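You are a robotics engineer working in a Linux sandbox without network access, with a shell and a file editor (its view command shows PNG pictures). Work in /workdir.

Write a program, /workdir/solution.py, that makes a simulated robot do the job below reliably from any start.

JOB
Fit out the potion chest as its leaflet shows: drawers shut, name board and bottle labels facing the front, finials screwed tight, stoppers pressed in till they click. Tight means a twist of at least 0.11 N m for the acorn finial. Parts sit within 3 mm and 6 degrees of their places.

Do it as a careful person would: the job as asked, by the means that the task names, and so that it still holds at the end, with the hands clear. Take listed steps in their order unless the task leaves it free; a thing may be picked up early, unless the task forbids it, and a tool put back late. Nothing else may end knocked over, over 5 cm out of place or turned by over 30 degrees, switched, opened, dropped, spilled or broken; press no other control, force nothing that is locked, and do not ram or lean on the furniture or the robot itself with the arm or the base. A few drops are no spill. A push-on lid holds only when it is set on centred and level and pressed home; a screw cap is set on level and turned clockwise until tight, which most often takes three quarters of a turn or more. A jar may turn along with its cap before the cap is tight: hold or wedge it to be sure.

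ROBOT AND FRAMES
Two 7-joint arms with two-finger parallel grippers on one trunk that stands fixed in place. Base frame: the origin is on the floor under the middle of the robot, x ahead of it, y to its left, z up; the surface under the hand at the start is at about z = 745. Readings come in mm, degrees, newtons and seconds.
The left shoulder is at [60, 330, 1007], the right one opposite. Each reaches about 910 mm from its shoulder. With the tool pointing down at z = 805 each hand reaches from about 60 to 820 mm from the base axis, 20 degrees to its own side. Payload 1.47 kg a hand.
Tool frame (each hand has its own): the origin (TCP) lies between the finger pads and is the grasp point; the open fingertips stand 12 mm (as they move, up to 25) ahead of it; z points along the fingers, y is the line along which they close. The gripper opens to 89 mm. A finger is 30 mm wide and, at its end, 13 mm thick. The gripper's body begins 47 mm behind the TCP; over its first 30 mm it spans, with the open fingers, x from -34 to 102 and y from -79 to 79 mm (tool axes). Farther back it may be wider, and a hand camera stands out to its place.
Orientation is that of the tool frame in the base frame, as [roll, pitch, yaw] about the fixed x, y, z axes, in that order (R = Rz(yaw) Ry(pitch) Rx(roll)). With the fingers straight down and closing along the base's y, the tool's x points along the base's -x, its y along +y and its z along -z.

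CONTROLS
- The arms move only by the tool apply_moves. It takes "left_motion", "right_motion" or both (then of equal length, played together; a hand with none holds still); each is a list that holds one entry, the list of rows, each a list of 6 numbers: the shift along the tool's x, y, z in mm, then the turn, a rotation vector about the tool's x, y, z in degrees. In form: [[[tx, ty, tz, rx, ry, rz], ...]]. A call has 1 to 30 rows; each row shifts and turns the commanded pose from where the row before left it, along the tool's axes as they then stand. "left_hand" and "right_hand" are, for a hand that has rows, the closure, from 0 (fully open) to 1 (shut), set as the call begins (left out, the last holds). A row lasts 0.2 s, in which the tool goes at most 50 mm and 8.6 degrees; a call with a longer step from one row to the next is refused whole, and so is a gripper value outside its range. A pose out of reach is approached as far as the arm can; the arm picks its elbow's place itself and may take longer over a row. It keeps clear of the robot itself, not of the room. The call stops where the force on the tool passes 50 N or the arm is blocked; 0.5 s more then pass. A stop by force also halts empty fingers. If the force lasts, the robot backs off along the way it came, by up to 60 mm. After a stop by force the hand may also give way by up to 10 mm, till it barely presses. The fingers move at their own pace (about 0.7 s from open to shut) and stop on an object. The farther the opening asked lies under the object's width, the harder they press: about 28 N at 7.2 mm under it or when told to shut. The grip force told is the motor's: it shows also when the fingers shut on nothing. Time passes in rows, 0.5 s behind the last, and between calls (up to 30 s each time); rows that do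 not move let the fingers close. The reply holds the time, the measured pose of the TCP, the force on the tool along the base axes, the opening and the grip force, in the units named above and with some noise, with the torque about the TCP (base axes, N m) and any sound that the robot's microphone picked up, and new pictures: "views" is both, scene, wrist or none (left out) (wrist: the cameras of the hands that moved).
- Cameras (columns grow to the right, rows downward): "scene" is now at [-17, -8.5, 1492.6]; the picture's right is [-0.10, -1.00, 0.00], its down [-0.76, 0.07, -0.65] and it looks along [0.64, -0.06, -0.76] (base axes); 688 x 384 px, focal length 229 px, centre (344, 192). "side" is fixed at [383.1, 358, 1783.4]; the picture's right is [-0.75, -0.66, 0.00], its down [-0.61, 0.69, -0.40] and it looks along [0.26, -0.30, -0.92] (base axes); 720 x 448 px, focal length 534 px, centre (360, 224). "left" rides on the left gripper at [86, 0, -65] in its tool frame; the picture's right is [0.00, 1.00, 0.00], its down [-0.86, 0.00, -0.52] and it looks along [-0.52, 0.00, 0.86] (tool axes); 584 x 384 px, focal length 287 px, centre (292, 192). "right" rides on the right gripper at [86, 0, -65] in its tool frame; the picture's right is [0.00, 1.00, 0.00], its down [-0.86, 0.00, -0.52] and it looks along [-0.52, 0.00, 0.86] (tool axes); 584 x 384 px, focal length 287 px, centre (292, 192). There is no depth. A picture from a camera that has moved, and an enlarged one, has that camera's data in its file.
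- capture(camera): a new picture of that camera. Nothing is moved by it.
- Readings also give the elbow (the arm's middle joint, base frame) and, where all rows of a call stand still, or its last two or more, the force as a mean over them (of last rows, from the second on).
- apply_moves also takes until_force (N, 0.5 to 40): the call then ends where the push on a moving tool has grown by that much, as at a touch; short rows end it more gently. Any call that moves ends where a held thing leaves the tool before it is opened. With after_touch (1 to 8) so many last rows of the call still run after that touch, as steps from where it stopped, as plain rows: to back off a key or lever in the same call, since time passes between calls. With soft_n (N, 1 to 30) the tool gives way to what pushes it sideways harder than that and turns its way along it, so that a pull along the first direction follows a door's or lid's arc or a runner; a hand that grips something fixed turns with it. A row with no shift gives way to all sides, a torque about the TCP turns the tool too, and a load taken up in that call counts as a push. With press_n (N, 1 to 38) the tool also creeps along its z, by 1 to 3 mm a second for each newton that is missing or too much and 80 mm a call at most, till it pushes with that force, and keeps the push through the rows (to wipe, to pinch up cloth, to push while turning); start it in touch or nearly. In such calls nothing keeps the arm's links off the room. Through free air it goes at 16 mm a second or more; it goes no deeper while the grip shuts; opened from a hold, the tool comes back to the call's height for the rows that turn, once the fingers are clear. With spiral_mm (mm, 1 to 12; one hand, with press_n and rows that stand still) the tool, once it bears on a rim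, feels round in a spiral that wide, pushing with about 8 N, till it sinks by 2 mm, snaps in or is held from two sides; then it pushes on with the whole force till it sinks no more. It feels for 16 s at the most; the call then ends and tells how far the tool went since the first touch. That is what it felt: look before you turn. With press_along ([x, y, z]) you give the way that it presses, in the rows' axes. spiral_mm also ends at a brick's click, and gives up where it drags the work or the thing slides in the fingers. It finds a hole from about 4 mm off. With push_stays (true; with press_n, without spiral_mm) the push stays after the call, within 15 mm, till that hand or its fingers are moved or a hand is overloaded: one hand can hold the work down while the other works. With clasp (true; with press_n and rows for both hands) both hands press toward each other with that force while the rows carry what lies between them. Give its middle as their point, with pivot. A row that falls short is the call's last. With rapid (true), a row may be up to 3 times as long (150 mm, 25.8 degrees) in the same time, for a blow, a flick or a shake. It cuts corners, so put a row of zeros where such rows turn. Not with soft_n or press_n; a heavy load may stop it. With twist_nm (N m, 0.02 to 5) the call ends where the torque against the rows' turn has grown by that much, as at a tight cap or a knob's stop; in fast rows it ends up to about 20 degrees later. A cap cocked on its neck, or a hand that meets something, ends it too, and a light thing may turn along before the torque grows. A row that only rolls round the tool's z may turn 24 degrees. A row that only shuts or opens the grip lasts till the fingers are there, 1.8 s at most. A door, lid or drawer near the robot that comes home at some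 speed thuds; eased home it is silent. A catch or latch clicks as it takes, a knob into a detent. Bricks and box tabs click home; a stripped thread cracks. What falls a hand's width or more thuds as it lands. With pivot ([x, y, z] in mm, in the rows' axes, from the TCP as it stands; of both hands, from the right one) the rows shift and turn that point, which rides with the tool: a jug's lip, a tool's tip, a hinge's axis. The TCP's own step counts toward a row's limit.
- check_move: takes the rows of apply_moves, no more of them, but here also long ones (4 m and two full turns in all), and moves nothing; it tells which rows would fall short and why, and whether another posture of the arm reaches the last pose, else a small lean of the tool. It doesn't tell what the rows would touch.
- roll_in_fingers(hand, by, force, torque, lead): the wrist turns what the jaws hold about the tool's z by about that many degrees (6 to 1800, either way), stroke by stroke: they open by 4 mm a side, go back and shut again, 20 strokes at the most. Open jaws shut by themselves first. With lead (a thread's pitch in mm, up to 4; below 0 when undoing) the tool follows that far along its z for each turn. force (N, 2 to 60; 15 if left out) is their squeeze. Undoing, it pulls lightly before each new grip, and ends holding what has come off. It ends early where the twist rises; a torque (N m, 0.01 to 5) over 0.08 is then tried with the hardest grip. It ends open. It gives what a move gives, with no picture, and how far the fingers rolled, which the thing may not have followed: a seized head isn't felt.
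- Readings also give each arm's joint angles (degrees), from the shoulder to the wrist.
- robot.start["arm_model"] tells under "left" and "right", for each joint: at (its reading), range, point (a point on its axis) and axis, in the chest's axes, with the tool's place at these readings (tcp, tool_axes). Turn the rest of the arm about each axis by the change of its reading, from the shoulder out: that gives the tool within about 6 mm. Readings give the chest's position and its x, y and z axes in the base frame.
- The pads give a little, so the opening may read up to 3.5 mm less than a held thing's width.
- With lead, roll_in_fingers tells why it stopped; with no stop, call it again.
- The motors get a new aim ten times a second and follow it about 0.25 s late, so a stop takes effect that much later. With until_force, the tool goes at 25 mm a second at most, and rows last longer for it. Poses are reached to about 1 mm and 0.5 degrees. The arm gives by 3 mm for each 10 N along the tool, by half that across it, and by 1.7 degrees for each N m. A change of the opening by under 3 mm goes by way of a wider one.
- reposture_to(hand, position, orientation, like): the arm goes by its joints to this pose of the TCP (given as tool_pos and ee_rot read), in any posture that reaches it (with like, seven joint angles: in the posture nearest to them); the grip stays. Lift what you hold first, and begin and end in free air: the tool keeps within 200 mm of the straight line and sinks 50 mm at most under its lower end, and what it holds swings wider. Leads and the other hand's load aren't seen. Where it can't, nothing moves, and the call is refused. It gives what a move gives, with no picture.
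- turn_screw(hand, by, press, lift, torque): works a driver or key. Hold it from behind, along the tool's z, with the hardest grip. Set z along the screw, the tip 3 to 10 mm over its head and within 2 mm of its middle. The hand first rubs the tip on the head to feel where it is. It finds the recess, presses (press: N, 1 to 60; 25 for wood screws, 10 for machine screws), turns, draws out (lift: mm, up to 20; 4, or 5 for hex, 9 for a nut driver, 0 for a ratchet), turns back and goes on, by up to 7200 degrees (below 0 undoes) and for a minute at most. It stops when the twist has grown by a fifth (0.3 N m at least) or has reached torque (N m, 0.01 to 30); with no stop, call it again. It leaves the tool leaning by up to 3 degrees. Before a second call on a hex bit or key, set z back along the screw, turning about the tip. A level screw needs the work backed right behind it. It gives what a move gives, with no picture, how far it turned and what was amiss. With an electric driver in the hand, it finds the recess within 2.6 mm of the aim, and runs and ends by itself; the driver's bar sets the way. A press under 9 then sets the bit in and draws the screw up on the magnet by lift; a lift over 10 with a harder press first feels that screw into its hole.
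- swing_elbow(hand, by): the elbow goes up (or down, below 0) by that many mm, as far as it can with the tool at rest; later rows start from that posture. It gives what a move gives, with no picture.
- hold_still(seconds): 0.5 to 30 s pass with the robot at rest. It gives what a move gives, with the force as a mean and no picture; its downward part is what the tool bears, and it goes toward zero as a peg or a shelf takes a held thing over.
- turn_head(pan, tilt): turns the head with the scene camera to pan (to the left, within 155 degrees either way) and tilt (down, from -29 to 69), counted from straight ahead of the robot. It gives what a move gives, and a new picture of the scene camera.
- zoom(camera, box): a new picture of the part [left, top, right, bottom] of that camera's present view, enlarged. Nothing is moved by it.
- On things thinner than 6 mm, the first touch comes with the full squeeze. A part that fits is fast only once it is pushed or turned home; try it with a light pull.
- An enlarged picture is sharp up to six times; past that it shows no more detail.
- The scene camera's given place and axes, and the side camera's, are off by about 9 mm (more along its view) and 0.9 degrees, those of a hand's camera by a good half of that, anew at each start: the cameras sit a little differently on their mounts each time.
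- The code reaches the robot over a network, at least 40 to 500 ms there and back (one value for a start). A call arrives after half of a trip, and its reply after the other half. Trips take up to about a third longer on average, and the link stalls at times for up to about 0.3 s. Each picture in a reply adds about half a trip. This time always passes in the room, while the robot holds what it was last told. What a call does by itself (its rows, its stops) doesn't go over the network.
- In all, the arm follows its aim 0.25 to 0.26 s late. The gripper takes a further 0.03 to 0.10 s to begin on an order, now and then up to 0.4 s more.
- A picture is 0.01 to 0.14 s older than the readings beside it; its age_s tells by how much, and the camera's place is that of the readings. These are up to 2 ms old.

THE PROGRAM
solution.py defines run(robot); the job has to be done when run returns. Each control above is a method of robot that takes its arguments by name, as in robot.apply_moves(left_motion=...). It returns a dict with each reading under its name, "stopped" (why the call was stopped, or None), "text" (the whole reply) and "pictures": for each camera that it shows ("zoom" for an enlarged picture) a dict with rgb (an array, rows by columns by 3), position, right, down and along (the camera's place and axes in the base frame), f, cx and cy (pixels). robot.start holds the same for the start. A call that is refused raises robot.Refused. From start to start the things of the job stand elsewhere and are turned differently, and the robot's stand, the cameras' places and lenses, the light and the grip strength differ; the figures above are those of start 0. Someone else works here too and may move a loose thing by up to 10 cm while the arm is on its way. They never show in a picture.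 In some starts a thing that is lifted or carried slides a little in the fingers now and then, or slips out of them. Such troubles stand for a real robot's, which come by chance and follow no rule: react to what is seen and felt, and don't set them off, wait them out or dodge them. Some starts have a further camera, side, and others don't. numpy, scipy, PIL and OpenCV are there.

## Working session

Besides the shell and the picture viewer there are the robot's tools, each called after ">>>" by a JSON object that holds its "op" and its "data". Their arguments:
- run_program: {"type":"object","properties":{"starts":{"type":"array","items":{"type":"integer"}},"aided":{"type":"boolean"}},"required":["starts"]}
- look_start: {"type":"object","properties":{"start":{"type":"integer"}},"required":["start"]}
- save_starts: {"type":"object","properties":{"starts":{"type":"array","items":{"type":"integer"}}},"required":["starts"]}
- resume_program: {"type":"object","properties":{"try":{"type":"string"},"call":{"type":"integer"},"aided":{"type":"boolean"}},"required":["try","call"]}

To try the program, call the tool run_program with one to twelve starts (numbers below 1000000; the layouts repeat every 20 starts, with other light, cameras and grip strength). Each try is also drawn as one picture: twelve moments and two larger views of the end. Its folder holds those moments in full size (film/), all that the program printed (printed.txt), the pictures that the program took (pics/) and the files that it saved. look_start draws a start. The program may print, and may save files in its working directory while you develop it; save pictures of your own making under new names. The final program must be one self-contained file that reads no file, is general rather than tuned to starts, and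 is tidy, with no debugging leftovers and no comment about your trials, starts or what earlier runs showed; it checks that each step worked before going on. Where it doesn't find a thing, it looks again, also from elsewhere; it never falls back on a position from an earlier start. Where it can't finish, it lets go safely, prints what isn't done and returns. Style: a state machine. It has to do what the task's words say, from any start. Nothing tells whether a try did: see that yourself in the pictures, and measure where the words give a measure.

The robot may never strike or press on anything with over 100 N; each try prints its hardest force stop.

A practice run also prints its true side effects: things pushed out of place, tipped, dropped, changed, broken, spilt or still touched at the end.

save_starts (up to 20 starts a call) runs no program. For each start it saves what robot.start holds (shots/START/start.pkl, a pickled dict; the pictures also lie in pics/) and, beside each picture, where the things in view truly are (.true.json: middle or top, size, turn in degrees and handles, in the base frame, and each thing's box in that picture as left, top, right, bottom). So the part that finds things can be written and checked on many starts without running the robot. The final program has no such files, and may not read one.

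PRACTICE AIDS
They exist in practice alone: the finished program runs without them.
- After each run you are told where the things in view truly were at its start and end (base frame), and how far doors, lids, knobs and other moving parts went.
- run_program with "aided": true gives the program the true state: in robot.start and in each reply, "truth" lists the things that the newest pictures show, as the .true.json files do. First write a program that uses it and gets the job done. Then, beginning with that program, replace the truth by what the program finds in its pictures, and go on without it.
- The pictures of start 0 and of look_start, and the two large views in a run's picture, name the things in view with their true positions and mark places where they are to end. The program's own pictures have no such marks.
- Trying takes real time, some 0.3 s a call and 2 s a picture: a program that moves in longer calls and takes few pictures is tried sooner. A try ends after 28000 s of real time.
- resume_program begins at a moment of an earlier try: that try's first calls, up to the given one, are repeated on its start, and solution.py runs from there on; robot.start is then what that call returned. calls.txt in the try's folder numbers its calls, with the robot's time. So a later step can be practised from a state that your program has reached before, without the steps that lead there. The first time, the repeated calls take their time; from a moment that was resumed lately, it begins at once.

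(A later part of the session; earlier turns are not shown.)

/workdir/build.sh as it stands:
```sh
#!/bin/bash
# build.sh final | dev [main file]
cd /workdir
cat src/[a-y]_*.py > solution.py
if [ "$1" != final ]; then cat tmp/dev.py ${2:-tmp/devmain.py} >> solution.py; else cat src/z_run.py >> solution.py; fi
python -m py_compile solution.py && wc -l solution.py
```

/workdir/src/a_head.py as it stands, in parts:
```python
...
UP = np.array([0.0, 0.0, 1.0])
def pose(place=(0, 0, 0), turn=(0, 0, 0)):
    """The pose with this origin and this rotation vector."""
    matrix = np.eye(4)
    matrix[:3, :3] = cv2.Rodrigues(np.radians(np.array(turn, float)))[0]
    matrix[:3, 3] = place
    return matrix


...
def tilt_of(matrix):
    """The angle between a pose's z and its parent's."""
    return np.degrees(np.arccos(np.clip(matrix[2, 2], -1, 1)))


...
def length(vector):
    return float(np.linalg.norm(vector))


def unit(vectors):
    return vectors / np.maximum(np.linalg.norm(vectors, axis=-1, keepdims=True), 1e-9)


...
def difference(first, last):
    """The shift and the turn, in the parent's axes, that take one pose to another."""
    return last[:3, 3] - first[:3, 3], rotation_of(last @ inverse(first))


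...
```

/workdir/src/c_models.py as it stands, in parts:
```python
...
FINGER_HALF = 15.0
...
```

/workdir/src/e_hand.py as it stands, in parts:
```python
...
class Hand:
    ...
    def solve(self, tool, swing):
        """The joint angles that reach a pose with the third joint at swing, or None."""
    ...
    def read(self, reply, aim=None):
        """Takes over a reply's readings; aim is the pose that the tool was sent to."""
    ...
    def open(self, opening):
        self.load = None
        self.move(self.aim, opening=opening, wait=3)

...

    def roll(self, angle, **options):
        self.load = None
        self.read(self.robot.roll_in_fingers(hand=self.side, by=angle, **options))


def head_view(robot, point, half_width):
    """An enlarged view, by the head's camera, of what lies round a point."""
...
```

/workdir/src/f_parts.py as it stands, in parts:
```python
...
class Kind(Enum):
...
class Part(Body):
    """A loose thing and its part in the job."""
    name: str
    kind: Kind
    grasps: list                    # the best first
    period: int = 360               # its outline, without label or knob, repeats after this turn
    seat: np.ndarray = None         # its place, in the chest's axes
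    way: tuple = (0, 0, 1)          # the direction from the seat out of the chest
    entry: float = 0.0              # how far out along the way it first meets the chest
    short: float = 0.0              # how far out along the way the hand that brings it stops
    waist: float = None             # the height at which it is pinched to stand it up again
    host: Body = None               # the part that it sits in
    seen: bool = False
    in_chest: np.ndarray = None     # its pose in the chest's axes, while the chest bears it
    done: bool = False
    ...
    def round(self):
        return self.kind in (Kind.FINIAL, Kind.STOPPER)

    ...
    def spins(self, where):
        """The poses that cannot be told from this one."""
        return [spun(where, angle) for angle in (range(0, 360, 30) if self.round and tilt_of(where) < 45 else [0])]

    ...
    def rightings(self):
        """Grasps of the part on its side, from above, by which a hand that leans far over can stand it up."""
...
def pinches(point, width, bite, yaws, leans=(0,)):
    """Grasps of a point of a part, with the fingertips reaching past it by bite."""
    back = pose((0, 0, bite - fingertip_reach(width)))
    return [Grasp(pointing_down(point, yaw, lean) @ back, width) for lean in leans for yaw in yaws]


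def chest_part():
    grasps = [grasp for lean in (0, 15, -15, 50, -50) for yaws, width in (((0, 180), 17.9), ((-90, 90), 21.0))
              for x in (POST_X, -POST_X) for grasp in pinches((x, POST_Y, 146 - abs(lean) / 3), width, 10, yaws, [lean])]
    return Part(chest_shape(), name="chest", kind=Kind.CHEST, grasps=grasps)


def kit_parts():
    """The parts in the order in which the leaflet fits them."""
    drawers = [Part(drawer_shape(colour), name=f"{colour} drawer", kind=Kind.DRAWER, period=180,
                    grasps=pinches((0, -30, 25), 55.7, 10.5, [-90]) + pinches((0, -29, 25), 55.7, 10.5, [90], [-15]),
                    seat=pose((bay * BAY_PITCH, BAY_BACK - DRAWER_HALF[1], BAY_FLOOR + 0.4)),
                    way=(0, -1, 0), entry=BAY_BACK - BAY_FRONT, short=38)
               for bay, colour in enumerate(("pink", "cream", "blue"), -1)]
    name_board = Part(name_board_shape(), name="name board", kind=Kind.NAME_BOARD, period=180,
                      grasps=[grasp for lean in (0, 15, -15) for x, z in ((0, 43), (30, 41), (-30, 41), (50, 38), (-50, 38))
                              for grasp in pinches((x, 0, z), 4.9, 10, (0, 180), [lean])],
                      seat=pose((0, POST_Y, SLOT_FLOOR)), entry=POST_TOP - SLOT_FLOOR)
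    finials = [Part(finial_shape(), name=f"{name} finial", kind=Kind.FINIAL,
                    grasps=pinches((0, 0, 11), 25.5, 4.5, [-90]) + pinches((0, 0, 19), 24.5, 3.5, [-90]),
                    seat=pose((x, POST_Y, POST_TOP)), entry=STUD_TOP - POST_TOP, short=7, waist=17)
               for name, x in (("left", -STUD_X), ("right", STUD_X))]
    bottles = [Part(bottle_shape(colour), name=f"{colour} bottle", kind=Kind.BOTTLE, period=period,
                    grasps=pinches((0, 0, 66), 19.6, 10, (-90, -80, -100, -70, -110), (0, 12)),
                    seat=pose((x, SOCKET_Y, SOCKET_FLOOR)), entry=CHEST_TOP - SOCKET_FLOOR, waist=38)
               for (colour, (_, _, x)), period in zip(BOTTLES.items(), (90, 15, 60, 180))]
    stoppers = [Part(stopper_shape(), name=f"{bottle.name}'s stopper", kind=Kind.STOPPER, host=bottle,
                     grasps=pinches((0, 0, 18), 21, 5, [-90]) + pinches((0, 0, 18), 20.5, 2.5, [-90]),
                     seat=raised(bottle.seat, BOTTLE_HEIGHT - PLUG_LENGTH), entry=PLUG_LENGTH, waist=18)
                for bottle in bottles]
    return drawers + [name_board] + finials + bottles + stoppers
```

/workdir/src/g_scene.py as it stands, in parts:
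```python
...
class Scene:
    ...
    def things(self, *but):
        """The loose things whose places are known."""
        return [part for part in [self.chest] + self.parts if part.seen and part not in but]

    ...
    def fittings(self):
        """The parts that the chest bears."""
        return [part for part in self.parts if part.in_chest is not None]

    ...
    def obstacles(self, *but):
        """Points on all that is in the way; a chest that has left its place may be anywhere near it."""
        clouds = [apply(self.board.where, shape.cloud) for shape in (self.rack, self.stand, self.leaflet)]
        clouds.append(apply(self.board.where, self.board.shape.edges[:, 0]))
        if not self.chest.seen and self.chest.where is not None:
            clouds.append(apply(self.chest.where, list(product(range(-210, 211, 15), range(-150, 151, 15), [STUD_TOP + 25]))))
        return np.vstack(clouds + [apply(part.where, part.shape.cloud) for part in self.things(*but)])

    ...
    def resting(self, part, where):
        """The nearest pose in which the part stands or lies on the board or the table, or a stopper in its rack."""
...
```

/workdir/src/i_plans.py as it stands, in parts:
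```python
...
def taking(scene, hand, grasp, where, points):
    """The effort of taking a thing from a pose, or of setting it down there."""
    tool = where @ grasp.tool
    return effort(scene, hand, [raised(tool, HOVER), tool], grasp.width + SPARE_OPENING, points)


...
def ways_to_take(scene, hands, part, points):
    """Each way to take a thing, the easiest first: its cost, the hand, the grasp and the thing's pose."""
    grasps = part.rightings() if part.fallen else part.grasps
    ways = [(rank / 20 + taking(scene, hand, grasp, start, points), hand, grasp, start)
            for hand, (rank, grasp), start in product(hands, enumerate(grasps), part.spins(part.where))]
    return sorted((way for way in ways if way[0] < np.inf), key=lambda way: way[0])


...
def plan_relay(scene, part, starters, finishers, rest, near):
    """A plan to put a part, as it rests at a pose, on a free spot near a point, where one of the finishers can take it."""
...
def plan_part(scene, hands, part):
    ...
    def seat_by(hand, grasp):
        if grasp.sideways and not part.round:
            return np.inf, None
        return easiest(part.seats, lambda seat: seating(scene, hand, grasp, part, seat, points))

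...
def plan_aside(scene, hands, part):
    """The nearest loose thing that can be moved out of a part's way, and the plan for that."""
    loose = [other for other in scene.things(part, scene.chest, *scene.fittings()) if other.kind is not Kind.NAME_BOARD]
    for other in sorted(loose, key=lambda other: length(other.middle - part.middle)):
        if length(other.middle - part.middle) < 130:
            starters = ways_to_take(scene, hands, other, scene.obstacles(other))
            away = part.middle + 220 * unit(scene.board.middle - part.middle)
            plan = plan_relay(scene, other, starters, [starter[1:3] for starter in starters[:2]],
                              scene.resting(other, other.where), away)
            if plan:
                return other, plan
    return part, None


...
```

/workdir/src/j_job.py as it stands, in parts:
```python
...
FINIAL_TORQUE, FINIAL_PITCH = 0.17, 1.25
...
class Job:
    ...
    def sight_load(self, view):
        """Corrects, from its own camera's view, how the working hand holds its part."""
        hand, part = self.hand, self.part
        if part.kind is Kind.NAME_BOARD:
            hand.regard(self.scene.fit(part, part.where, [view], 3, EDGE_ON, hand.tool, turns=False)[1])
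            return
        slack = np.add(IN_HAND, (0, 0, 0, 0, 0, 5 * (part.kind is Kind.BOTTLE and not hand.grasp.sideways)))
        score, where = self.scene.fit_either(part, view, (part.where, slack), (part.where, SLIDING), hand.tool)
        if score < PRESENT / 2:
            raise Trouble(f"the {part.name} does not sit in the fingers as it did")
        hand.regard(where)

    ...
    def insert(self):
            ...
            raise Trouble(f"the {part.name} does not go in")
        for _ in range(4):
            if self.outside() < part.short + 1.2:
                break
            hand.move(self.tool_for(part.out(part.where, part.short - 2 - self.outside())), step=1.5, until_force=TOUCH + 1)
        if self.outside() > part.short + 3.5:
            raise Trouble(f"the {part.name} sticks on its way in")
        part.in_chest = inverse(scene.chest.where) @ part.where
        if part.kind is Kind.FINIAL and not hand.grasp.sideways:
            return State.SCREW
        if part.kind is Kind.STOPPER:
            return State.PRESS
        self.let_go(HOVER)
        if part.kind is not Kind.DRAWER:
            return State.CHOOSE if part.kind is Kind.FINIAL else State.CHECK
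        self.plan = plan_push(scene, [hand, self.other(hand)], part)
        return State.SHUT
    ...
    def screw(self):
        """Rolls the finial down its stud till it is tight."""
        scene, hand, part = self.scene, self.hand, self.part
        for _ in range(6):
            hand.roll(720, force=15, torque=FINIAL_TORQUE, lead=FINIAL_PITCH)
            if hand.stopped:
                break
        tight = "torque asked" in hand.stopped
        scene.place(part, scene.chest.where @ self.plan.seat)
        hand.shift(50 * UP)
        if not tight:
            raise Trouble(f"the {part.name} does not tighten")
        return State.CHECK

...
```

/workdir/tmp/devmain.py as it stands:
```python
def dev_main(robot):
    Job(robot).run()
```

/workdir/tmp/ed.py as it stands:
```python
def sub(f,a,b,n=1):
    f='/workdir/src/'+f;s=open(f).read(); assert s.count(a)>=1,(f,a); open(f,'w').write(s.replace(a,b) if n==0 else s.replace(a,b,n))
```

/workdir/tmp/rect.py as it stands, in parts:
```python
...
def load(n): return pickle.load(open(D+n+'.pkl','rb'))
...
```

```bash
cd /workdir; cat tmp/t27.py tmp/t28.py tmp/tplan.py tmp/mock.py; cat src/g_scene.py
```

```text
"Monte Carlo: the planner through whole jobs with a mover and noise"
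from tplan import *
def vacant(sc,p,W):
    pts=sc.obstacles(p);own=apply(W,p.shape.cloud[::3]);near=pts[np.linalg.norm(pts[:,:2]-W[:2,3],axis=1)<p.shape.radius+30]
    return all(sc.on_board(c,-3) for c in apply(W,p.shape.corners[::4])) and (not len(near) or cdist(own[:,:2],near[:,:2]).min()>2.5)
def solve(sc,H,p,rng):
    out=''
    for i in range(8):
        step=[q for q in sc.parts if not q.done and q.kind is p.kind]
        drag=plan_chest(sc,H) if p.kind in(Kind.DRAWER,Kind.NAME_BOARD) else None
        plans=chain([(sc.chest,drag)],((q,plan_part(sc,H,q)) for q in step))
        q,pl=next((e for e in plans if e[1]),None) or make_room(sc,H,step[0])
        if not pl: return out+f' {step[0].name} FAIL',False
        q.tries+=1
        if pl.seat is not None:
            q.in_chest=q.seat;q.done=True;sc.place(q,sc.chest.where@q.seat)
            if q is p: return out,True
        elif q is sc.chest:
            d=unit(pl.spot[:3,3]-q.where[:3,3]);sc.place(q,nudged(pl.spot,-rng.uniform(0,7)*d+rng.normal(0,1,3)*(1,1,0),rng.normal(0,1.2)*UP));out+=' D'
        else: sc.place(q,pl.spot);out+=' >' if q is p else f' [{q.name[:6]}]'
    return out+f' {p.name} LOOP',False
def state(sc): return [(p.where,p.in_chest,p.done,p.tries) for p in [sc.chest]+sc.parts]
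def back(sc,S):
    for p,s in zip([sc.chest]+sc.parts,S): p.where,p.in_chest,p.done,p.tries=s
if __name__=='__main__':
 seed=int(sys.argv[1])
 for s in map(int,sys.argv[2:]):
    rng=np.random.default_rng(seed*100+s);sc,H=truescene(s);t=time.time();line=f'{s}:'
    sc.place(sc.chest,nudged(sc.chest.where,rng.normal(0,1,3)*(1,1,0)))
    while todo:=[p for p in sc.parts if not p.done]:
        p=todo[0];S=state(sc)
        for k in range(1 if p.kind in(Kind.DRAWER,) else 0 if p.kind is Kind.NAME_BOARD else 3):
            for _ in range(200):
                a=rng.uniform(0,2*np.pi);W=nudged(p.where,rng.uniform(30,100)*np.array([np.cos(a),np.sin(a),0]),rng.uniform(-40,40)*UP);W[2,3]=sc.level
                if vacant(sc,p,W): break
            else: continue
            sc.place(p,W);S1=state(sc);o,ok=solve(sc,H,p,rng)
            if not ok: line+=f'\n   moved {p.name} to {apply(inverse(sc.board.where),W[:3,3])[:2].round()}:{o}';pickle.dump((s,S1,sc.parts.index(p)),open(f'fail_{seed}_{s}_{sc.parts.index(p)}_{k}.pkl','wb'))
            elif '[' in o or 'D' in o: line+=f' ({sc.parts.index(p)}{o})'
            back(sc,S)
        o,ok=solve(sc,H,p,rng);line+=o
        if not ok: pickle.dump((s,S,sc.parts.index(p)),open(f'fail_{seed}_{s}_x.pkl','wb'));break
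        sc.place(sc.chest,nudged(sc.chest.where,rng.normal(0,.4,3)*(1,1,0),rng.normal(0,.2)*UP))
    print(line,f'{time.time()-t:.0f}s',flush=True)
from t27 import *
for f in sys.argv[1:]:
    s,S,i=pickle.load(open(f,'rb'));sc,H=truescene(s);back(sc,S);part=sc.parts[i];pts=sc.obstacles(part)
    b=inverse(sc.board.where);print(f,part.name,part.where[:3,3],apply(b,part.where[:3,3]),round(yaw_of(b@part.where)),'chest',(b@sc.chest.where)[:2,3],round(yaw_of(b@sc.chest.where)))
    print('  near',[(p.name,apply(b,p.middle)[:2].round()) for p in sc.things(part) if length((p.middle-part.middle)[:2])<110])
    w=ways_to_take(sc,H,part,pts);print('  ways',[(round(c,2),h.side[0],part.grasps.index(g),round(yaw_of(s))) for c,h,g,s in w][:8])
    print('  clear',[[round(clearance(sc,sp@g.tool,g.width+8,pts),1) for sp in part.spins(part.where)] for g in part.grasps])
    print('  seat',[[min(round(seating(sc,h,g,part,seat,pts),1) for seat in part.seats) for g in part.grasps] for h in H])
from lib import *
from lay import things
def truescene(s):
    T=things(s);sc=Scene();b=[t for t in T if t['name']=='potions name board'][0]
    sc.board.where=upright((*b['centre'][:2],754.3),b['yaw'])@pose((150,-135,0));B=truebodies(T)
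    key=lambda p:{'chest':'potion chest','name board':'potions name board'}.get(p.name) or ('cork' if p.kind is Kind.STOPPER else 'finial' if p.kind is Kind.FINIAL else p.name.split()[0]+(' chest' if p.kind is Kind.DRAWER else ' potion'))
    for p in [sc.chest]+sc.parts:
        c=[x for x in B if key(p) in x.name]
        if c: B.remove(c[0]);sc.place(p,c[0].where)
        elif p.kind is Kind.STOPPER: sc.place(p,sc.board.where@pose((50+60*(sc.parts.index(p)-10),-135,2.5)))
        else: print('no',p.name)
    class R: start=pickle.load(open(f'/workdir/shots/{s}/start.pkl','rb'))
    return sc,[Hand(R,k) for k in('left','right')]
if __name__=='__main__':
  for s in map(int,sys.argv[1:]):
    sc,H=truescene(s);t=time.time();out=''
    def uv(W): L=inverse(sc.board.where)@W;return f'({L[0,3]:.0f},{L[1,3]:.0f},{yaw_of(L):.0f})'
    out+=f'{s} board {sc.board.where[:2,3]} chest {uv(sc.chest.where)} '
    while todo:=[p for p in sc.parts if not p.done]:
        p=todo[0]
        for i in range(4 if p.kind in(Kind.DRAWER,Kind.NAME_BOARD) else 0):
            pl=plan_chest(sc,H)
            if not pl: break
            out+=f' drag {pl.hand.side[0]}{sc.chest.grasps.index(pl.grasp)}->{uv(pl.spot)} {time.time()-t:.0f}s';sc.place(sc.chest,pl.spot)
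        p=next((q for q in todo if q.kind is p.kind and plan_part(sc,H,q)),p)
        if p is not todo[0]: out+=' *'
        for i in range(3):
            pl=plan_part(sc,H,p)
            if not pl: out+=f' {p.name} FAIL';break
            out+=f' {pl.hand.side[0]}{p.grasps.index(pl.grasp)}'
            if pl.seat is not None: break
            out+=uv(pl.spot)+'>';sc.place(p,pl.spot)
        p.in_chest=p.seat;p.done=True;sc.place(p,sc.chest.where@p.seat)
    print(out,f'{time.time()-t:.0f}s',flush=True)
"offline job at a saved state, with a kinematic stand-in for the arm"
from lib import *
exec(compile(open('/workdir/tmp/dev.py').read(),'dev.py','exec'),globals())
LOG=sys.stdout
class Mock:
    Refused=Refused;n=0
    def __init__(s,k): s.start=pickle.load(open(f'/workdir/shots/{k}/start.pkl','rb'))
def mock_at(run,call,name=None):
    St=pickle.load(open(glob.glob(f'/workdir/runs/{run}*/states.pkl')[0],'rb'));n,st,S=[x for x in St if x[0]<=call and name in(None,x[1])][-1]
    job=Job(Mock(int(run.split('start')[1])%40));restore(job,S)
    for h in job.hands:
        h.tool=h.aim;h.joints=h.posture(h.aim);h.opening=h.held_width if h.load else 40
        def rep(tool,joints,h=h):
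            P=np.array([h.chain(j)[0][:3,3] for j in np.linspace(h.joints,joints,21)]);a,b=P[0],P[-1];u=unit(b-a);d=P-a
            print('repos',h.side,tool[:3,3].round(),joints.round(),'off line',np.linalg.norm(d-np.outer(d@u,u),axis=1).max().round(),'sink',(min(a[2],b[2])-P[:,2].min()).round())
            h.tool=h.aim=tool;h.joints=joints
            if h.load: h.load.where=tool@h.hold
        h.reposture=rep
    return job,st


# --------------------------------------------------------------------- scene

TABLE_GUESS = 745.0
# Scores of a fit: enough for a thing that is expected there, for one that is sought, and to seek no further.
PRESENT, LIKELY, SURE = 0.4, 0.7, 1.1


def gap(frame, boxes, points, most=40.0):
    """The least distance from boxes, given in a frame, to any of the points."""
    local = frame[:3, :3].T @ (points - frame[:3, 3]).T
    low, high = boxes[:, ::2, None], boxes[:, 1::2, None]
    near = local[:, ((local > low.min(0) - most) & (local < high.max(0) + most)).all(0)]
    return np.sqrt((np.maximum(np.maximum(low - near, near - high), 0) ** 2).sum(1).min(initial=most ** 2))


def lowest(frame, boxes):
    """The height of the lowest corner of boxes that are given in a frame."""
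    heights = boxes.reshape(-1, 3, 2) * frame[2, :3, None]
    return frame[2, 3] + heights.min(2).sum(1).min()


def bounds(shape):
    return np.c_[shape.low, shape.high].reshape(1, 6)


class Scene:
    """What is known about the project board and the things on it."""

    def __init__(self):
        self.board = Body(board_shape(), pose((0, 0, TABLE_GUESS + BOARD_THICKNESS)))
        self.rack, self.stand, self.leaflet = fixture_shapes()
        self.chest, self.parts = chest_part(), kit_parts()

    @property
    def level(self):
        return self.board.where[2, 3]

    @property
    def disturbed(self):
        """Whether the work has begun, so that things may have fallen over or rolled away."""
        return any(part.tries for part in self.parts)

    def things(self, *but):
        """The loose things whose places are known."""
        return [part for part in [self.chest] + self.parts if part.seen and part not in but]

    def missing(self):
        return [part for part in [self.chest] + self.parts if not part.seen]

    def fittings(self):
        """The parts that the chest bears."""
        return [part for part in self.parts if part.in_chest is not None]

    def around(self, part):
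        """The bodies that may hide a part."""
        riders = self.fittings() if not self.chest.seen else []
        return self.things(part, *riders) + [Body(shape, self.board.where) for shape in (self.rack, self.stand)]

    def obstacles(self, *but):
        """Points on all that is in the way; a chest that has left its place may be anywhere near it."""
        clouds = [apply(self.board.where, shape.cloud) for shape in (self.rack, self.stand, self.leaflet)]
        clouds.append(apply(self.board.where, self.board.shape.edges[:, 0]))
        if not self.chest.seen and self.chest.where is not None:
            clouds.append(apply(self.chest.where, list(product(range(-210, 211, 15), range(-150, 151, 15), [STUD_TOP + 25]))))
        return np.vstack(clouds + [apply(part.where, part.shape.cloud) for part in self.things(*but)])

    def on_board(self, point, margin=0.0):
        return (np.abs(apply(inverse(self.board.where), point)[:2]) < BOARD_HALF + margin).all()

    def in_bounds(self, point):
        """Whether a part may be at a point: on the board, or on the table beside it but not under the leaflet."""
        u, v, _ = apply(inverse(self.board.where), point)
        return (self.on_board(point, 160 if self.disturbed else 20) and v > -BOARD_HALF[1] - 50
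                and not (u < self.leaflet.high[0] and v > self.leaflet.low[1]))

    def ground(self, point):
        return self.level - BOARD_THICKNESS * (not self.on_board(point, 10))

    def resting(self, part, where):
        """The nearest pose in which the part stands or lies on the board or the table, or a stopper in its rack."""
        ground = self.ground(apply(where, part.shape.middle))
        if tilt_of(where) > 45:
            back = lying(where[:3, 3], np.degrees(np.arctan2(-where[0, 2], where[1, 2])))
            where = spun(back, part.period * round(yaw_of(inverse(back) @ where) / part.period))
        else:
            where = upright(where[:3, 3], yaw_of(where))
            if part.kind is Kind.STOPPER and gap(self.board.where, bounds(self.rack), where[None, :3, 3]) < 8:
                ground += RACK_FLOOR
        return raised(where, ground - apply(where, part.shape.corners)[:, 2].min())

    def place(self, part, where):
        """Notes where a thing is; what the chest bears goes along with the chest."""
        part.where, part.seen = where, True
        if part.in_chest is not None:
            part.in_chest = inverse(self.chest.where) @ where
        if part is self.chest:
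            for fitting in self.fittings():
                fitting.where = where @ fitting.in_chest

    def set_level(self, level):
        rise = level - self.level
        for body in [self.board] + self.things():
            body.where = raised(body.where, rise)

    def find_board(self, views):
        """Fits the project board, with its front towards the robot, to the views."""
        shape, best = self.board.shape, (0.3, 0, None)
        for view in views:
            for _, point in patches(shape, view, self.level, ()):
                guess = pose(point)
                for reach in (200, 100, 50):
                    poses = [upright(guess[:3, 3], yaw) for yaw in range(-150, -29, 4)]
                    result = judge(shape, poses, views, (), reach)
                    guess = result[2]
                best = best_of([best, result])
        if best[2] is None:
            return False
        board = Body(shape, raised(best[2], self.level - best[2][2, 3]))
        for reach in (40, 15):
            share = refine([board], views, reach=reach)[0]
        self.board = board if share > 0.1 else self.board
        return share > 0.1

    def fit(self, part, where, views, reach, slack=RESTING, axes=np.eye(4), turns=True):
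        """From a rough pose of a part: how well the pose that is fitted to the views agrees with them, and that pose."""
        body, others = Body(part.shape, where), self.around(part)
        views = [view for view in views if view.takes_in(part.shape, where)]
        if not views:
            return 0.0, where
        refine([body], views, others, slack, axes, reach, passes=3)
        angles = range(0, 360, part.period) if turns else [0]
        agreement, _, where = judge(part.shape, [spun(body.where, angle) for angle in angles], views, others, 0)
        # On a round bottle only the label tells the turn, and the label's printed border may pass for its edge.
        bodies = [Body(part.shape, spun(where, angle)) for angle in ((0, -10, 10) if part.period < 30 else [0])]
        share, body = best_of((refine([body], views, others, slack, axes, reach=2.5, passes=3)[0], body) for body in bodies)
        return agreement + share, body.where

    def fit_either(self, part, view, firm, loose, axes, turns=False):
        """Fits a part from two starts, each a pose and a slack; the loose one counts only where it is clearly better."""
        firm, loose = (self.fit(part, where, [view], reach, slack, axes, turns)
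                       for (where, slack), reach in ((firm, 4), (loose, 7)))
        apart = np.abs(apply(loose[1], part.shape.corners) - apply(firm[1], part.shape.corners)).max()
        return loose if apart > 2.5 and loose[0] > firm[0] + 0.1 else firm

    def find(self, part, views):
        """Seeks a part in the views, standing or fallen over; gives the best score and its pose."""
        yaws = [0] if part.round else range(0, 360 if part.kind is Kind.NAME_BOARD else part.period, 12)
        best = self.seek(part, views, upright, yaws)
        if best[0] < SURE and self.disturbed and part.waist:
            fallen = self.seek(part, views, lying, range(0, 360, 15))
            best = fallen if fallen[0] > best[0] + 0.1 else best
        return best

    def seek(self, part, views, attitude, yaws):
        """Seeks a part in one attitude, anywhere on or beside the board."""
        others, shape = self.around(part), part.shape
        height = apply(self.resting(part, attitude(self.board.middle)), shape.middle)[2]
        leads = [(abs(np.log(size / 1.2)) - np.log(view.scale(point)), point, view) for view in views
                 for size, point in patches(shape, view, height, others) if self.in_bounds(point)]
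        best, tried = (0.0, None), []
        for _, point, view in sorted(leads, key=lambda lead: lead[0]):
            if best[0] > SURE or len(tried) == 8:
                break
            if sum(length(point - earlier) < 0.7 * shape.radius for earlier in tried) > 1:
                continue
            tried.append(point)
            for reach in (0.8, 0.2):
                poses = [self.resting(part, attitude(point, yaw) @ pose(-shape.middle)) for yaw in yaws]
                agreement, _, where = judge(shape, poses, [view], others, reach * shape.radius)
                point = apply(where, shape.middle)
            vacant = all(length(point - other.middle) > 15 for other in self.things(part))
            if agreement > 0.15 and vacant and self.in_bounds(point):
                best = best_of([best, self.fit(part, where, views, 2 + shape.radius / 8)])
        return best

    def in_sight(self, part, view):
        """How well a part's colours agree with a view where it is believed to be, and the share of it in sight."""
        return judge(part.shape, [part.where], [view], self.around(part), 6)[:2]

    def bare(self, point, view):
        """Whether a view shows no edges of anything unknown on the board round a point."""
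        pixels = view.project(point + np.array(list(product(range(-36, 37, 3), range(-36, 37, 3), [0]))))
        in_sight = view.shows(pixels) & np.isinf(view.hidden_behind(view.rays(pixels), self.around(None)))
        columns, rows = np.clip(pixels, 0, view.size - 1).astype(int).T
        shades = np.where(in_sight[:, None], np.log(view.image[rows, columns] + 5), np.nan).reshape(25, 25, 3)
        return sum((np.abs(np.diff(shades, axis=axis)).max(2) > 0.25).sum() for axis in (0, 1)) < 25

    def update(self, part, views, turns=True, least=LIKELY):
        """Corrects the pose of a thing that lies on the board, or seeks it anew; gives whether it is in the views."""
        best = self.fit(part, self.resting(part, part.where), views, 5, turns=turns) if part.seen else (0.0, None)
        if best[0] < SURE:
            part.seen = False
            best = best_of([best, self.find(part, views)])
        if best[0] > least:
            self.place(part, self.resting(part, best[1]))
        return part.seen

    def calibrate(self, eye, views):
        """Finds how a camera sits on its hand from views of the things from all sides."""
        for reach in (18, 6, 2):
            things = [part for part in self.things() if part.kind is not Kind.STOPPER]
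            refine(things, views, reach=reach, eye=eye, passes=5 if reach > 10 else 3)
            if reach == 6:
                for board_reach in (20, 6):
                    refine([self.board], views, self.things(), reach=board_reach)
                for part in [self.chest] + self.parts:
                    if not part.seen or max(self.in_sight(part, view)[1] for view in views) > 0.8:
                        self.update(part, views)
```

```bash
cd /workdir; ./build.sh dev; cd tmp; cat lib.py | head -30; time python t28.py fail_*.pkl 2>&1 | cut -c1-260
```

```text
2176 solution.py
import glob,pickle,json,sys,os,time
for _f in sorted(glob.glob('/workdir/src/[a-y]_*.py')): exec(compile(open(_f).read(),_f,'exec'),globals())
np.set_printoptions(precision=2,suppress=True,linewidth=200)
sys.path.insert(0,'/workdir/tmp')
CAM=np.eye(4);CAM[:3,:3]=np.array([[0,1,0],[-.8555,0,-.5177],[-.5177,0,.8555]]).T;CAM[:3,3]=(86,0,-65)
SH={'potion chest':chest_shape(),'potions name board':name_board_shape(),'acorn finial':finial_shape(),'cork stopper':stopper_shape()}
for c in('pink','cream','blue'): SH[c+' chest drawer']=drawer_shape(c)
for c in BOTTLES: SH[c+' potion bottle']=bottle_shape(c)
def mkview(p,eye,w=89):
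    v=View(p,eye);v.tool=v.nominal@inverse(CAM);v.blinds=[Body(finger_shape(round(w)),v.tool)];return v
def truebodies(T):
    out=[]
    for t in T:
        if t['name'] in SH and not t.get('tilt'):
            s=SH[t['name']];W=upright((0,0,0),t['yaw']);W[:3,3]=np.array(t['centre'])-apply(W,s.middle)
            if abs(W[2,3]-754.3)<1.5: W[2,3]=754.3
            b=Body(s,W);b.name=t['name'];out.append(b)
    return out
def overlay(v,bodies,others=(),k=2):
    im=cv2.resize(np.uint8(np.clip(v.image,0,255)),None,fx=k,fy=k,interpolation=cv2.INTER_CUBIC)
    for b in bodies:
        P,n,f,w=match_edges(b,v,[o for o in (*bodies,*others) if o is not b],2)
        U=v.project(apply(b.where,P))
        for u,e,ww in zip(U,np.abs(((U-f)*n).sum(1)),w):
            cv2.circle(im,(int(u[0]*k),int(u[1]*k)),1 if k>1 else 0,(0,255,0) if e<.9 and ww>.05 else (255,0,0),-1)
    return im
def show(ims,cols=2,name='m.png'):
    ims=list(ims)+[ims[0]*0]*(-len(ims)%cols)
    cv2.imwrite('/workdir/tmp/'+name,np.vstack([np.hstack(ims[i:i+cols]) for i in range(0,len(ims),cols)])[...,::-1])
PAL=np.array([(200,170,110),(150,150,160),(0,0,0),(130,85,40),(40,130,40),(255,255,210),(255,150,190),(40,90,255),(255,220,0),(150,0,220),(0,220,220),(255,120,0),(220,0,0),(90,30,30)])
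fail_1_0_10_1.pkl purple bottle's stopper [512.59  -9.5  754.3 ] [  7.41 -61.91   0.  ] -163 chest [138.58 -20.14] 1
  near [('pink drawer', array([ 73., -30.])), ('left finial', array([40., 17.])), ('purple bottle', array([ 64., -35.]))]
  ways []
  clear [[np.float64(0.0), np.float64(0.0), np.float64(0.0), np.float64(0.0), np.float64(0.0), np.float64(0.0), np.float64(0.0), np.float64(0.0), np.float64(0.0), np.float64(0.0), np.float64(0.0), np.float64(0.0)], [np.float64(0.0), np.float64(0.0), np.float64
  seat [[np.float64(1.0), np.float64(0.8)], [np.float64(1.1), np.float64(0.9)]]
fail_1_0_11_0.pkl teal bottle's stopper [483.39 -99.03 754.3 ] [ 95.28 -95.76   0.  ] -165 chest [138.19 -21.27] 1
  near [('chest', array([138., -20.])), ('pink drawer', array([ 72., -30.])), ('cream drawer', array([138., -29.])), ('purple bottle', array([ 63., -36.])), ('teal bottle', array([113., -35.])), ('orange bottle', array([163., -34.])), ("purple bottle's stopper
  ways []
  clear [[np.float64(0.0), np.float64(0.0), np.float64(0.0), np.float64(0.0), np.float64(0.0), np.float64(0.0), np.float64(0.0), np.float64(0.0), np.float64(0.0), np.float64(0.0), np.float64(0.0), np.float64(0.0)], [np.float64(0.0), np.float64(0.0), np.float64
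  seat [[np.float64(1.2), np.float64(1.0)], [np.float64(1.0), np.float64(0.8)]]
fail_1_0_11_1.pkl teal bottle's stopper [ 478.86 -123.19  754.3 ] [ 119.18 -101.56    0.  ] 160 chest [138.19 -21.27] 1
  near [('chest', array([138., -20.])), ('pink drawer', array([ 72., -30.])), ('cream drawer', array([138., -29.])), ('purple bottle', array([ 63., -36.])), ('teal bottle', array([113., -35.])), ('orange bottle', array([163., -34.])), ("purple bottle's stopper
  ways []
  clear [[np.float64(0.0), np.float64(0.0), np.float64(0.0), np.float64(0.0), np.float64(0.0), np.float64(0.0), np.float64(0.0), np.float64(0.1), np.float64(0.0), np.float64(0.0), np.float64(0.0), np.float64(0.0)], [np.float64(0.0), np.float64(0.0), np.float64
  seat [[np.float64(1.2), np.float64(1.0)], [np.float64(1.0), np.float64(0.8)]]
fail_1_0_11_2.pkl teal bottle's stopper [475.51 -65.7  754.3 ] [  61.59 -101.89    0.  ] -170 chest [138.19 -21.27] 1
  near [('pink drawer', array([ 72., -30.])), ('cream drawer', array([138., -29.])), ('purple bottle', array([ 63., -36.])), ('teal bottle', array([113., -35.])), ("purple bottle's stopper", array([ 63., -35.]))]
  ways []
  clear [[np.float64(0.0), np.float64(0.0), np.float64(0.0), np.float64(0.0), np.float64(0.0), np.float64(0.0), np.float64(0.0), np.float64(0.0), np.float64(0.0), np.float64(0.0), np.float64(0.0), np.float64(0.0)], [np.float64(0.0), np.float64(0.0), np.float64
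  seat [[np.float64(1.2), np.float64(1.0)], [np.float64(1.0), np.float64(0.8)]]
fail_1_0_12_0.pkl orange bottle's stopper [ 492.06 -170.14  754.3 ] [166.76 -90.83   0.  ] 155 chest [138.32 -20.98] 1
  near [('chest', array([138., -20.])), ('cream drawer', array([138., -29.])), ('blue drawer', array([205., -28.])), ('teal bottle', array([114., -35.])), ('orange bottle', array([164., -34.])), ('red bottle', array([214., -33.])), ("teal bottle's stopper", ar
  ways []
  clear [[np.float64(0.0), np.float64(0.0), np.float64(0.0), np.float64(0.0), np.float64(0.0), np.float64(0.0), np.float64(0.0), np.float64(0.0), np.float64(0.0), np.float64(0.0), np.float64(0.0), np.float64(0.0)], [np.float64(0.0), np.float64(0.0), np.float64
  seat [[inf, inf], [np.float64(1.1), np.float64(0.8)]]
fail_1_0_9_0.pkl red bottle [565.12  17.97 754.3 ] [-17.28  -8.03   0.  ] 88 chest [138.52 -20.25] 1
  near [('pink drawer', array([ 72., -29.])), ('left finial', array([40., 17.])), ('purple bottle', array([ 64., -35.]))]
  ways []
  clear [[np.float64(0.0)], [np.float64(0.0)], [np.float64(0.0)], [np.float64(0.0)], [np.float64(0.0)], [np.float64(0.0)], [np.float64(0.0)], [np.float64(0.0)], [np.float64(0.0)], [np.float64(0.0)]]
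  seat [[inf, inf, inf, inf, inf, inf, inf, inf, inf, np.float64(1.3)], [np.float64(1.5), inf, np.float64(1.5), inf, np.float64(1.4), inf, inf, np.float64(0.7), np.float64(0.7), np.float64(0.8)]]
fail_1_0_9_2.pkl red bottle [597.19  -5.71 754.3 ] [ 8.06 22.76  0.  ] 103 chest [138.52 -20.25] 1
  near [('pink drawer', array([ 72., -29.])), ('left finial', array([40., 17.])), ('purple bottle', array([ 64., -35.]))]
  ways []
  clear [[np.float64(0.0)], [np.float64(0.0)], [np.float64(0.0)], [np.float64(0.0)], [np.float64(0.0)], [np.float64(0.0)], [np.float64(0.0)], [np.float64(0.0)], [np.float64(0.0)], [np.float64(0.0)]]
  seat [[inf, inf, inf, inf, inf, inf, inf, inf, inf, np.float64(1.3)], [np.float64(1.5), inf, np.float64(1.5), inf, np.float64(1.4), inf, inf, np.float64(0.7), np.float64(0.7), np.float64(0.8)]]
fail_1_10_11_1.pkl teal bottle's stopper [513.98  -2.1  754.3 ] [ 56.   -58.95   0.  ] 173 chest [161.24  13.44] 1
  near [('pink drawer', array([95.,  4.])), ('left finial', array([63., 51.])), ('purple bottle', array([86., -1.])), ('teal bottle', array([136.,  -0.])), ("purple bottle's stopper", array([86., -1.]))]
  ways []
  clear [[np.float64(0.0), np.float64(0.0), np.float64(0.0), np.float64(0.0), np.float64(0.0), np.float64(0.0), np.float64(0.0), np.float64(0.0), np.float64(0.0), np.float64(0.0), np.float64(0.0), np.float64(0.0)], [np.float64(0.0), np.float64(0.0), np.float64
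  seat [[np.float64(1.3), np.float64(1.0)], [np.float64(1.0), np.float64(0.8)]]
fail_1_10_13_0.pkl red bottle's stopper [ 512.53 -129.63  754.3 ] [183.5  -55.95   0.  ] -179 chest [160.53  13.77] 1
  near [('chest', array([161.,  15.])), ('pink drawer', array([94.,  5.])), ('cream drawer', array([161.,   6.])), ('blue drawer', array([227.,   7.])), ('teal bottle', array([136.,   0.])), ('orange bottle', array([186.,   1.])), ('red bottle', array([236.,  
  ways []
  clear [[np.float64(0.0), np.float64(0.0), np.float64(0.0), np.float64(0.0), np.float64(0.0), np.float64(0.0), np.float64(0.0), np.float64(0.0), np.float64(0.0), np.float64(0.0), np.float64(0.0), np.float64(0.0)], [np.float64(0.0), np.float64(0.0), np.float64
  seat [[inf, inf], [np.float64(1.0), np.float64(0.8)]]
fail_1_13_0_0.pkl pink drawer [382.69  83.31 754.3 ] [-190.8   -79.02    0.  ] -1 chest [139.51 101.32] 0
  near [('blue drawer', array([-251.,  -98.]))]
  ways []
  clear [[np.float64(0.0)], [np.float64(0.0)]]
  seat [[np.float64(1.4), np.float64(0.8)], [np.float64(1.5), np.float64(0.8)]]
fail_1_15_0_0.pkl pink drawer [465.94 109.78 754.3 ] [-171.42  -57.46    0.  ] -5 chest [141.55 102.96] 0
  near [('blue drawer', array([-266.,  -71.])), ('purple bottle', array([-180.,   34.])), ('red bottle', array([-101.,   -5.]))]
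  ways []
  clear [[np.float64(0.0)], [np.float64(0.0)]]
  seat [[np.float64(1.4), np.float64(0.8)], [np.float64(1.5), np.float64(0.8)]]
fail_1_17_6_1.pkl purple bottle [443.58 186.15 754.3 ] [-137.96   31.36    0.  ] 61 chest [138.54 100.09] 1
  near [('teal bottle', array([-130.,   66.])), ('orange bottle', array([-234.,   71.])), ('red bottle', array([-101.,   -6.]))]
  ways []
  clear [[np.float64(0.0)], [np.float64(0.0)], [np.float64(0.0)], [np.float64(0.0)], [np.float64(0.0)], [np.float64(0.0)], [np.float64(0.0)], [np.float64(0.0)], [np.float64(0.0)], [np.float64(0.0)]]
  seat [[np.float64(1.3), np.float64(1.2), np.float64(1.3), np.float64(1.2), inf, np.float64(0.2), np.float64(0.1), np.float64(0.3), np.float64(0.1), np.float64(0.4)], [np.float64(1.3), np.float64(1.4), np.float64(1.2), np.float64(1.5), inf, np.float64(0.2), n
real	0m21.972s
user	0m19.156s
sys	0m2.180s
```

```bash
cd /workdir/tmp; cp -r ../src src_bak5; python - <<'E'
from ed import sub
# spare grasps
sub('f_parts.py','''    @property
    def sideways(self):
        return tilt_of(self.tool) < 140
''','''    @property
    def lean(self):
        return 180 - tilt_of(self.tool)
''')
sub('f_parts.py','''    grasps: list                    # the best first
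''','''    grasps: list                    # the best first
    spares: list = ()               # grasps for taking it out of a tight place
''')
sub('f_parts.py','''def chest_part():''','''def leaning_pinches(height, width, depth, yaws):
    """Grasps of a part's axis by a hand that leans away from what is near; the fingers reach down past it by depth."""
    return [grasp for lean in (0, 18, -18, 34, -34) for angle in [np.radians(abs(lean))]
            for grasp in pinches(height * UP, width, (depth - FINGER_HALF * np.sin(angle)) / np.cos(angle), yaws, [lean])]


def chest_part():''')
sub('f_parts.py','''[90], [-15]),
                    seat=pose((bay''','''[90], [-15]),
                    spares=pinches((0, -40, 33), 5.6, 10, (0, 180)) + pinches((0, 39.3, 33), 7, 10, (0, 180)),
                    seat=pose((bay''')
sub('f_parts.py','''24.5, 3.5, [-90]),
''','''24.5, 3.5, [-90]),
                    spares=leaning_pinches(15, 25.5, 12, [-90]),
''')
sub('f_parts.py','''(0, 12)),
''','''(0, 12)),
                    spares=leaning_pinches(66, 19.6, 12, range(0, 360, 30)),
''')
sub('f_parts.py','''20.5, 2.5, [-90]),
''','''20.5, 2.5, [-90]),
                     spares=leaning_pinches(18, 21, 12, [-90]),
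''')
sub('i_plans.py','''    grasps = part.rightings() if part.fallen else part.grasps
    ways = [(rank / 20 + taking(scene, hand, grasp, start, points), hand, grasp, start)
            for hand, (rank, grasp), start in product(hands, enumerate(grasps), part.spins(part.where))]
    return sorted((way for way in ways if way[0] < np.inf), key=lambda way: way[0])
''','''    for grasps in [part.rightings()] if part.fallen else (part.grasps, part.spares):
        ways = [(rank / max(20, 2 * len(grasps)) + taking(scene, hand, grasp, start, points), hand, grasp, start)
                for hand, (rank, grasp), start in product(hands, enumerate(grasps), part.spins(part.where))]
        ways = sorted((way for way in ways if way[0] < np.inf), key=lambda way: way[0])
        if ways:
            break
    return ways
''')
sub('i_plans.py','''        if grasp.sideways and not part.round:
''','''        if not part.round and all(length(difference(grasp.tool, usual.tool)[1]) > 25 for usual in part.grasps):
''')
sub('i_plans.py','''    """The nearest loose thing that can be moved out of a part's way, and the plan for that."""
    loose = [other for other in scene.things(part, scene.chest, *scene.fittings()) if other.kind is not Kind.NAME_BOARD]
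    for other in sorted(loose, key=lambda other: length(other.middle - part.middle)):
        if length(other.middle - part.middle) < 130:
            starters = ways_to_take(scene, hands, other, scene.obstacles(other))
            away = part.middle + 220 * unit(scene.board.middle - part.middle)
            plan = plan_relay(scene, other, starters, [starter[1:3] for starter in starters[:2]],
                              scene.resting(other, other.where), away)
            if plan:
                return other, plan
    return part, None
''','''    """A loose thing that can be moved out of a part's way, best one that frees it, and the plan for that."""
    near = [other for other in scene.things(part, scene.chest, *scene.fittings())
            if other.kind is not Kind.NAME_BOARD and length(other.middle - part.middle) < 130]
    away = part.middle + 220 * unit(scene.board.middle - part.middle)
    for other in sorted(near, key=lambda other: (not ways_to_take(scene, hands, part, scene.obstacles(part, other)),
                                                 length(other.middle - part.middle))):
        starters = ways_to_take(scene, hands, other, scene.obstacles(other))
        plan = plan_relay(scene, other, starters, [starter[1:3] for starter in starters[:2]],
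                          scene.resting(other, other.where), away)
        if plan:
            return other, plan
    return part, None
''')
sub('j_job.py','and not hand.grasp.sideways)))','and hand.grasp.lean < 40)))')
sub('j_job.py','if part.kind is Kind.FINIAL and not hand.grasp.sideways:','if part.kind is Kind.FINIAL and hand.grasp.lean < 9:')
# confirmation twist
sub('e_hand.py','''    def roll(self, angle, **options):
        self.load = None
        self.read(self.robot.roll_in_fingers(hand=self.side, by=angle, **options))
''','''    def roll(self, angle, **options):
        """Rolls the part between the fingers, and leaves them open; gives how far they rolled."""
        self.load = None
        self.read(self.robot.roll_in_fingers(hand=self.side, by=angle, **options))
        return self.reply["fingers rolled"]
''')
sub('j_job.py','''        """Rolls the finial down its stud till it is tight."""
        scene, hand, part = self.scene, self.hand, self.part
        for _ in range(6):
            hand.roll(720, force=15, torque=FINIAL_TORQUE, lead=FINIAL_PITCH)
            if hand.stopped:
                break
        tight = "torque asked" in hand.stopped
''','''        """Rolls the finial down its stud till it is so tight that a fresh twist hardly turns it."""
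        scene, hand, part = self.scene, self.hand, self.part
        for _ in range(8):
            rolled = hand.roll(720, force=15, torque=FINIAL_TORQUE, lead=FINIAL_PITCH)
            resists = "torque asked" in hand.stopped
            tight = resists and abs(rolled) < 40
            if tight or hand.stopped and not resists:
                break
''')
E
grep -n sideways ../src/*; grep -h "fingers rolled" ../runs/032_start8[0-9]*/trace.txt | head -3; python - <<'E'
import pickle,glob
L=pickle.load(open(glob.glob('/workdir/runs/032_start*/log.pkl')[0],'rb'))
for x in L:
    if 'roll' in str(x)[:60]: print(str(x)[:1500]);break
E
sed -i 's/  print(.  clear.*$//' t28.py; sed -i 's/part.grasps.index(g)/(part.grasps+list(part.spares)).index(g)/' t28.py; cat >> t28.py <<'E'
    t=time.time();print('  ',solve(sc,H,part,np.random.default_rng(0)),round(time.time()-t),flush=True)
E
sed -i "/print('  seat'/d" t28.py; time python t28.py fail_*.pkl 2>&1 | cut -c1-200 | grep -v near
```

```text
../src/f_parts.py:54:        """Whether it is all the way in, and straight; sideways its seat holds it."""
217 539s roll_ r [ 554.3 -180.8  978.4] F [-0.3  0.6  0. ] w 38.8 J7 138.0  ['fingers rolled: 720.0', 'strokes: 5']
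218 588s roll_ r [ 553.9 -180.3  976.1] F [-0.2  0.1 -1.6] w 38.6 J7 138.9  ['fingers rolled: 720.0', 'strokes: 5']
219 644s roll_ r [ 554.  -179.4  974.7] F [ 0.3 -0.2  0.4] w 38.6 J7 80.3  ['fingers rolled: 687.0', 'strokes: 6', 'stopped: the twist at the wrist rose to the torque asked for']
Still running in the background as job /tmp/bash_jobs.1000/256b363b955b (pid 4179).
```

```bash
cat /tmp/bash_jobs.1000/256b363b955b/stdout | tail -n +5; kill -- -$(cat /tmp/bash_jobs.1000/256b363b955b/pid); cd /workdir/tmp; timeout 100 python -u t28.py fail_1_0_10_1.pkl fail_1_0_11_0.pkl | cut -c1-200
```

```text
fail_1_0_10_1.pkl purple bottle's stopper [512.59  -9.5  754.3 ] [  7.41 -61.91   0.  ] -163 chest [138.58 -20.14] 1
  near [('pink drawer', array([ 73., -30.])), ('left finial', array([40., 17.])), ('purple bottle', array([ 64., -35.]))]
  ways [(np.float64(0.88), 'r', 5, -160), (np.float64(0.92), 'l', 5, -160), (np.float64(0.99), 'r', 3, -160), (np.float64(1.01), 'l', 6, 20), (np.float64(1.13), 'r', 6, 20), (np.float64(1.15), 'l', 3,
   ('', True) 2
fail_1_0_11_0.pkl teal bottle's stopper [483.39 -99.03 754.3 ] [ 95.28 -95.76   0.  ] -165 chest [138.19 -21.27] 1
  near [('chest', array([138., -20.])), ('pink drawer', array([ 72., -30.])), ('cream drawer', array([138., -29.])), ('purple bottle', array([ 63., -36.])), ('teal bottle', array([113., -35.])), ('ora
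  ways [(np.float64(1.37), 'l', 3, -72), (np.float64(1.49), 'l', 5, -72), (np.float64(1.55), 'r', 5, -72), (np.float64(1.62), 'l', 6, 108), (np.float64(1.73), 'r', 6, 108), (np.float64(1.73), 'r', 3, 
   ('', True) 4
```

```bash
cd /workdir/tmp; ls fail_*.pkl | xargs -P2 -I{} sh -c 'timeout 60 python -u t28.py {} > {}.txt 2>&1'; for f in fail_*.pkl; do echo $f $(grep ways $f.txt | sed 's/np.float64//g' | cut -c1-100) $(tail -n1 $f.txt | cut -c1-60); done
```

```text
fail_1_0_10_1.pkl ways [((0.88), 'r', 5, -160), ((0.92), 'l', 5, -160), ((0.99), 'r', 3, -160), ((1.01), 'l', 6, 20) ('', True) 2
fail_1_0_11_0.pkl ways [((1.37), 'l', 3, -72), ((1.49), 'l', 5, -72), ((1.55), 'r', 5, -72), ((1.62), 'l', 6, 108), ('', True) 3
fail_1_0_11_1.pkl ways [] ways []
fail_1_0_11_2.pkl ways [] ways []
fail_1_0_12_0.pkl ways [] ways []
fail_1_0_9_0.pkl ways [((0.14), 'l', 24, 1), ((0.2), 'l', 25, 1), ((0.2), 'r', 26, 1), ((0.2), 'r', 27, 1), ((0.33) (' >', True) 3
fail_1_0_9_2.pkl ways [((1.24), 'l', 48, 16), ((1.62), 'l', 49, 16), ((1.98), 'r', 49, 16)] (' >', True) 5
fail_1_10_11_1.pkl ways [((0.9), 'r', 5, -99), ((0.93), 'l', 5, -99), ((1.2), 'r', 3, -99), ((1.23), 'r', 5, -129), ( ('', True) 2
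fail_1_10_13_0.pkl ways [] ways []
fail_1_13_0_0.pkl ways [((0.0), 'l', 2, -89), ((0.05), 'r', 3, -89), ((0.11), 'l', 4, -89), ((0.15), 'r', 5, -89), ( ways [(np.float64(0.0), 'l', 2, -89), (np.float64(0.05), '
fail_1_15_0_0.pkl ways [((0.01), 'l', 2, -96), ((0.05), 'r', 3, -96), ((0.16), 'l', 3, -96), ((0.29), 'r', 2, -96), (' D', True) 28
fail_1_17_6_1.pkl ways [((0.47), 'l', 11, -28), ((0.52), 'l', 10, -28), ((0.54), 'l', 35, -28), ((0.56), 'r', 35, -2 ('', True) 1
```

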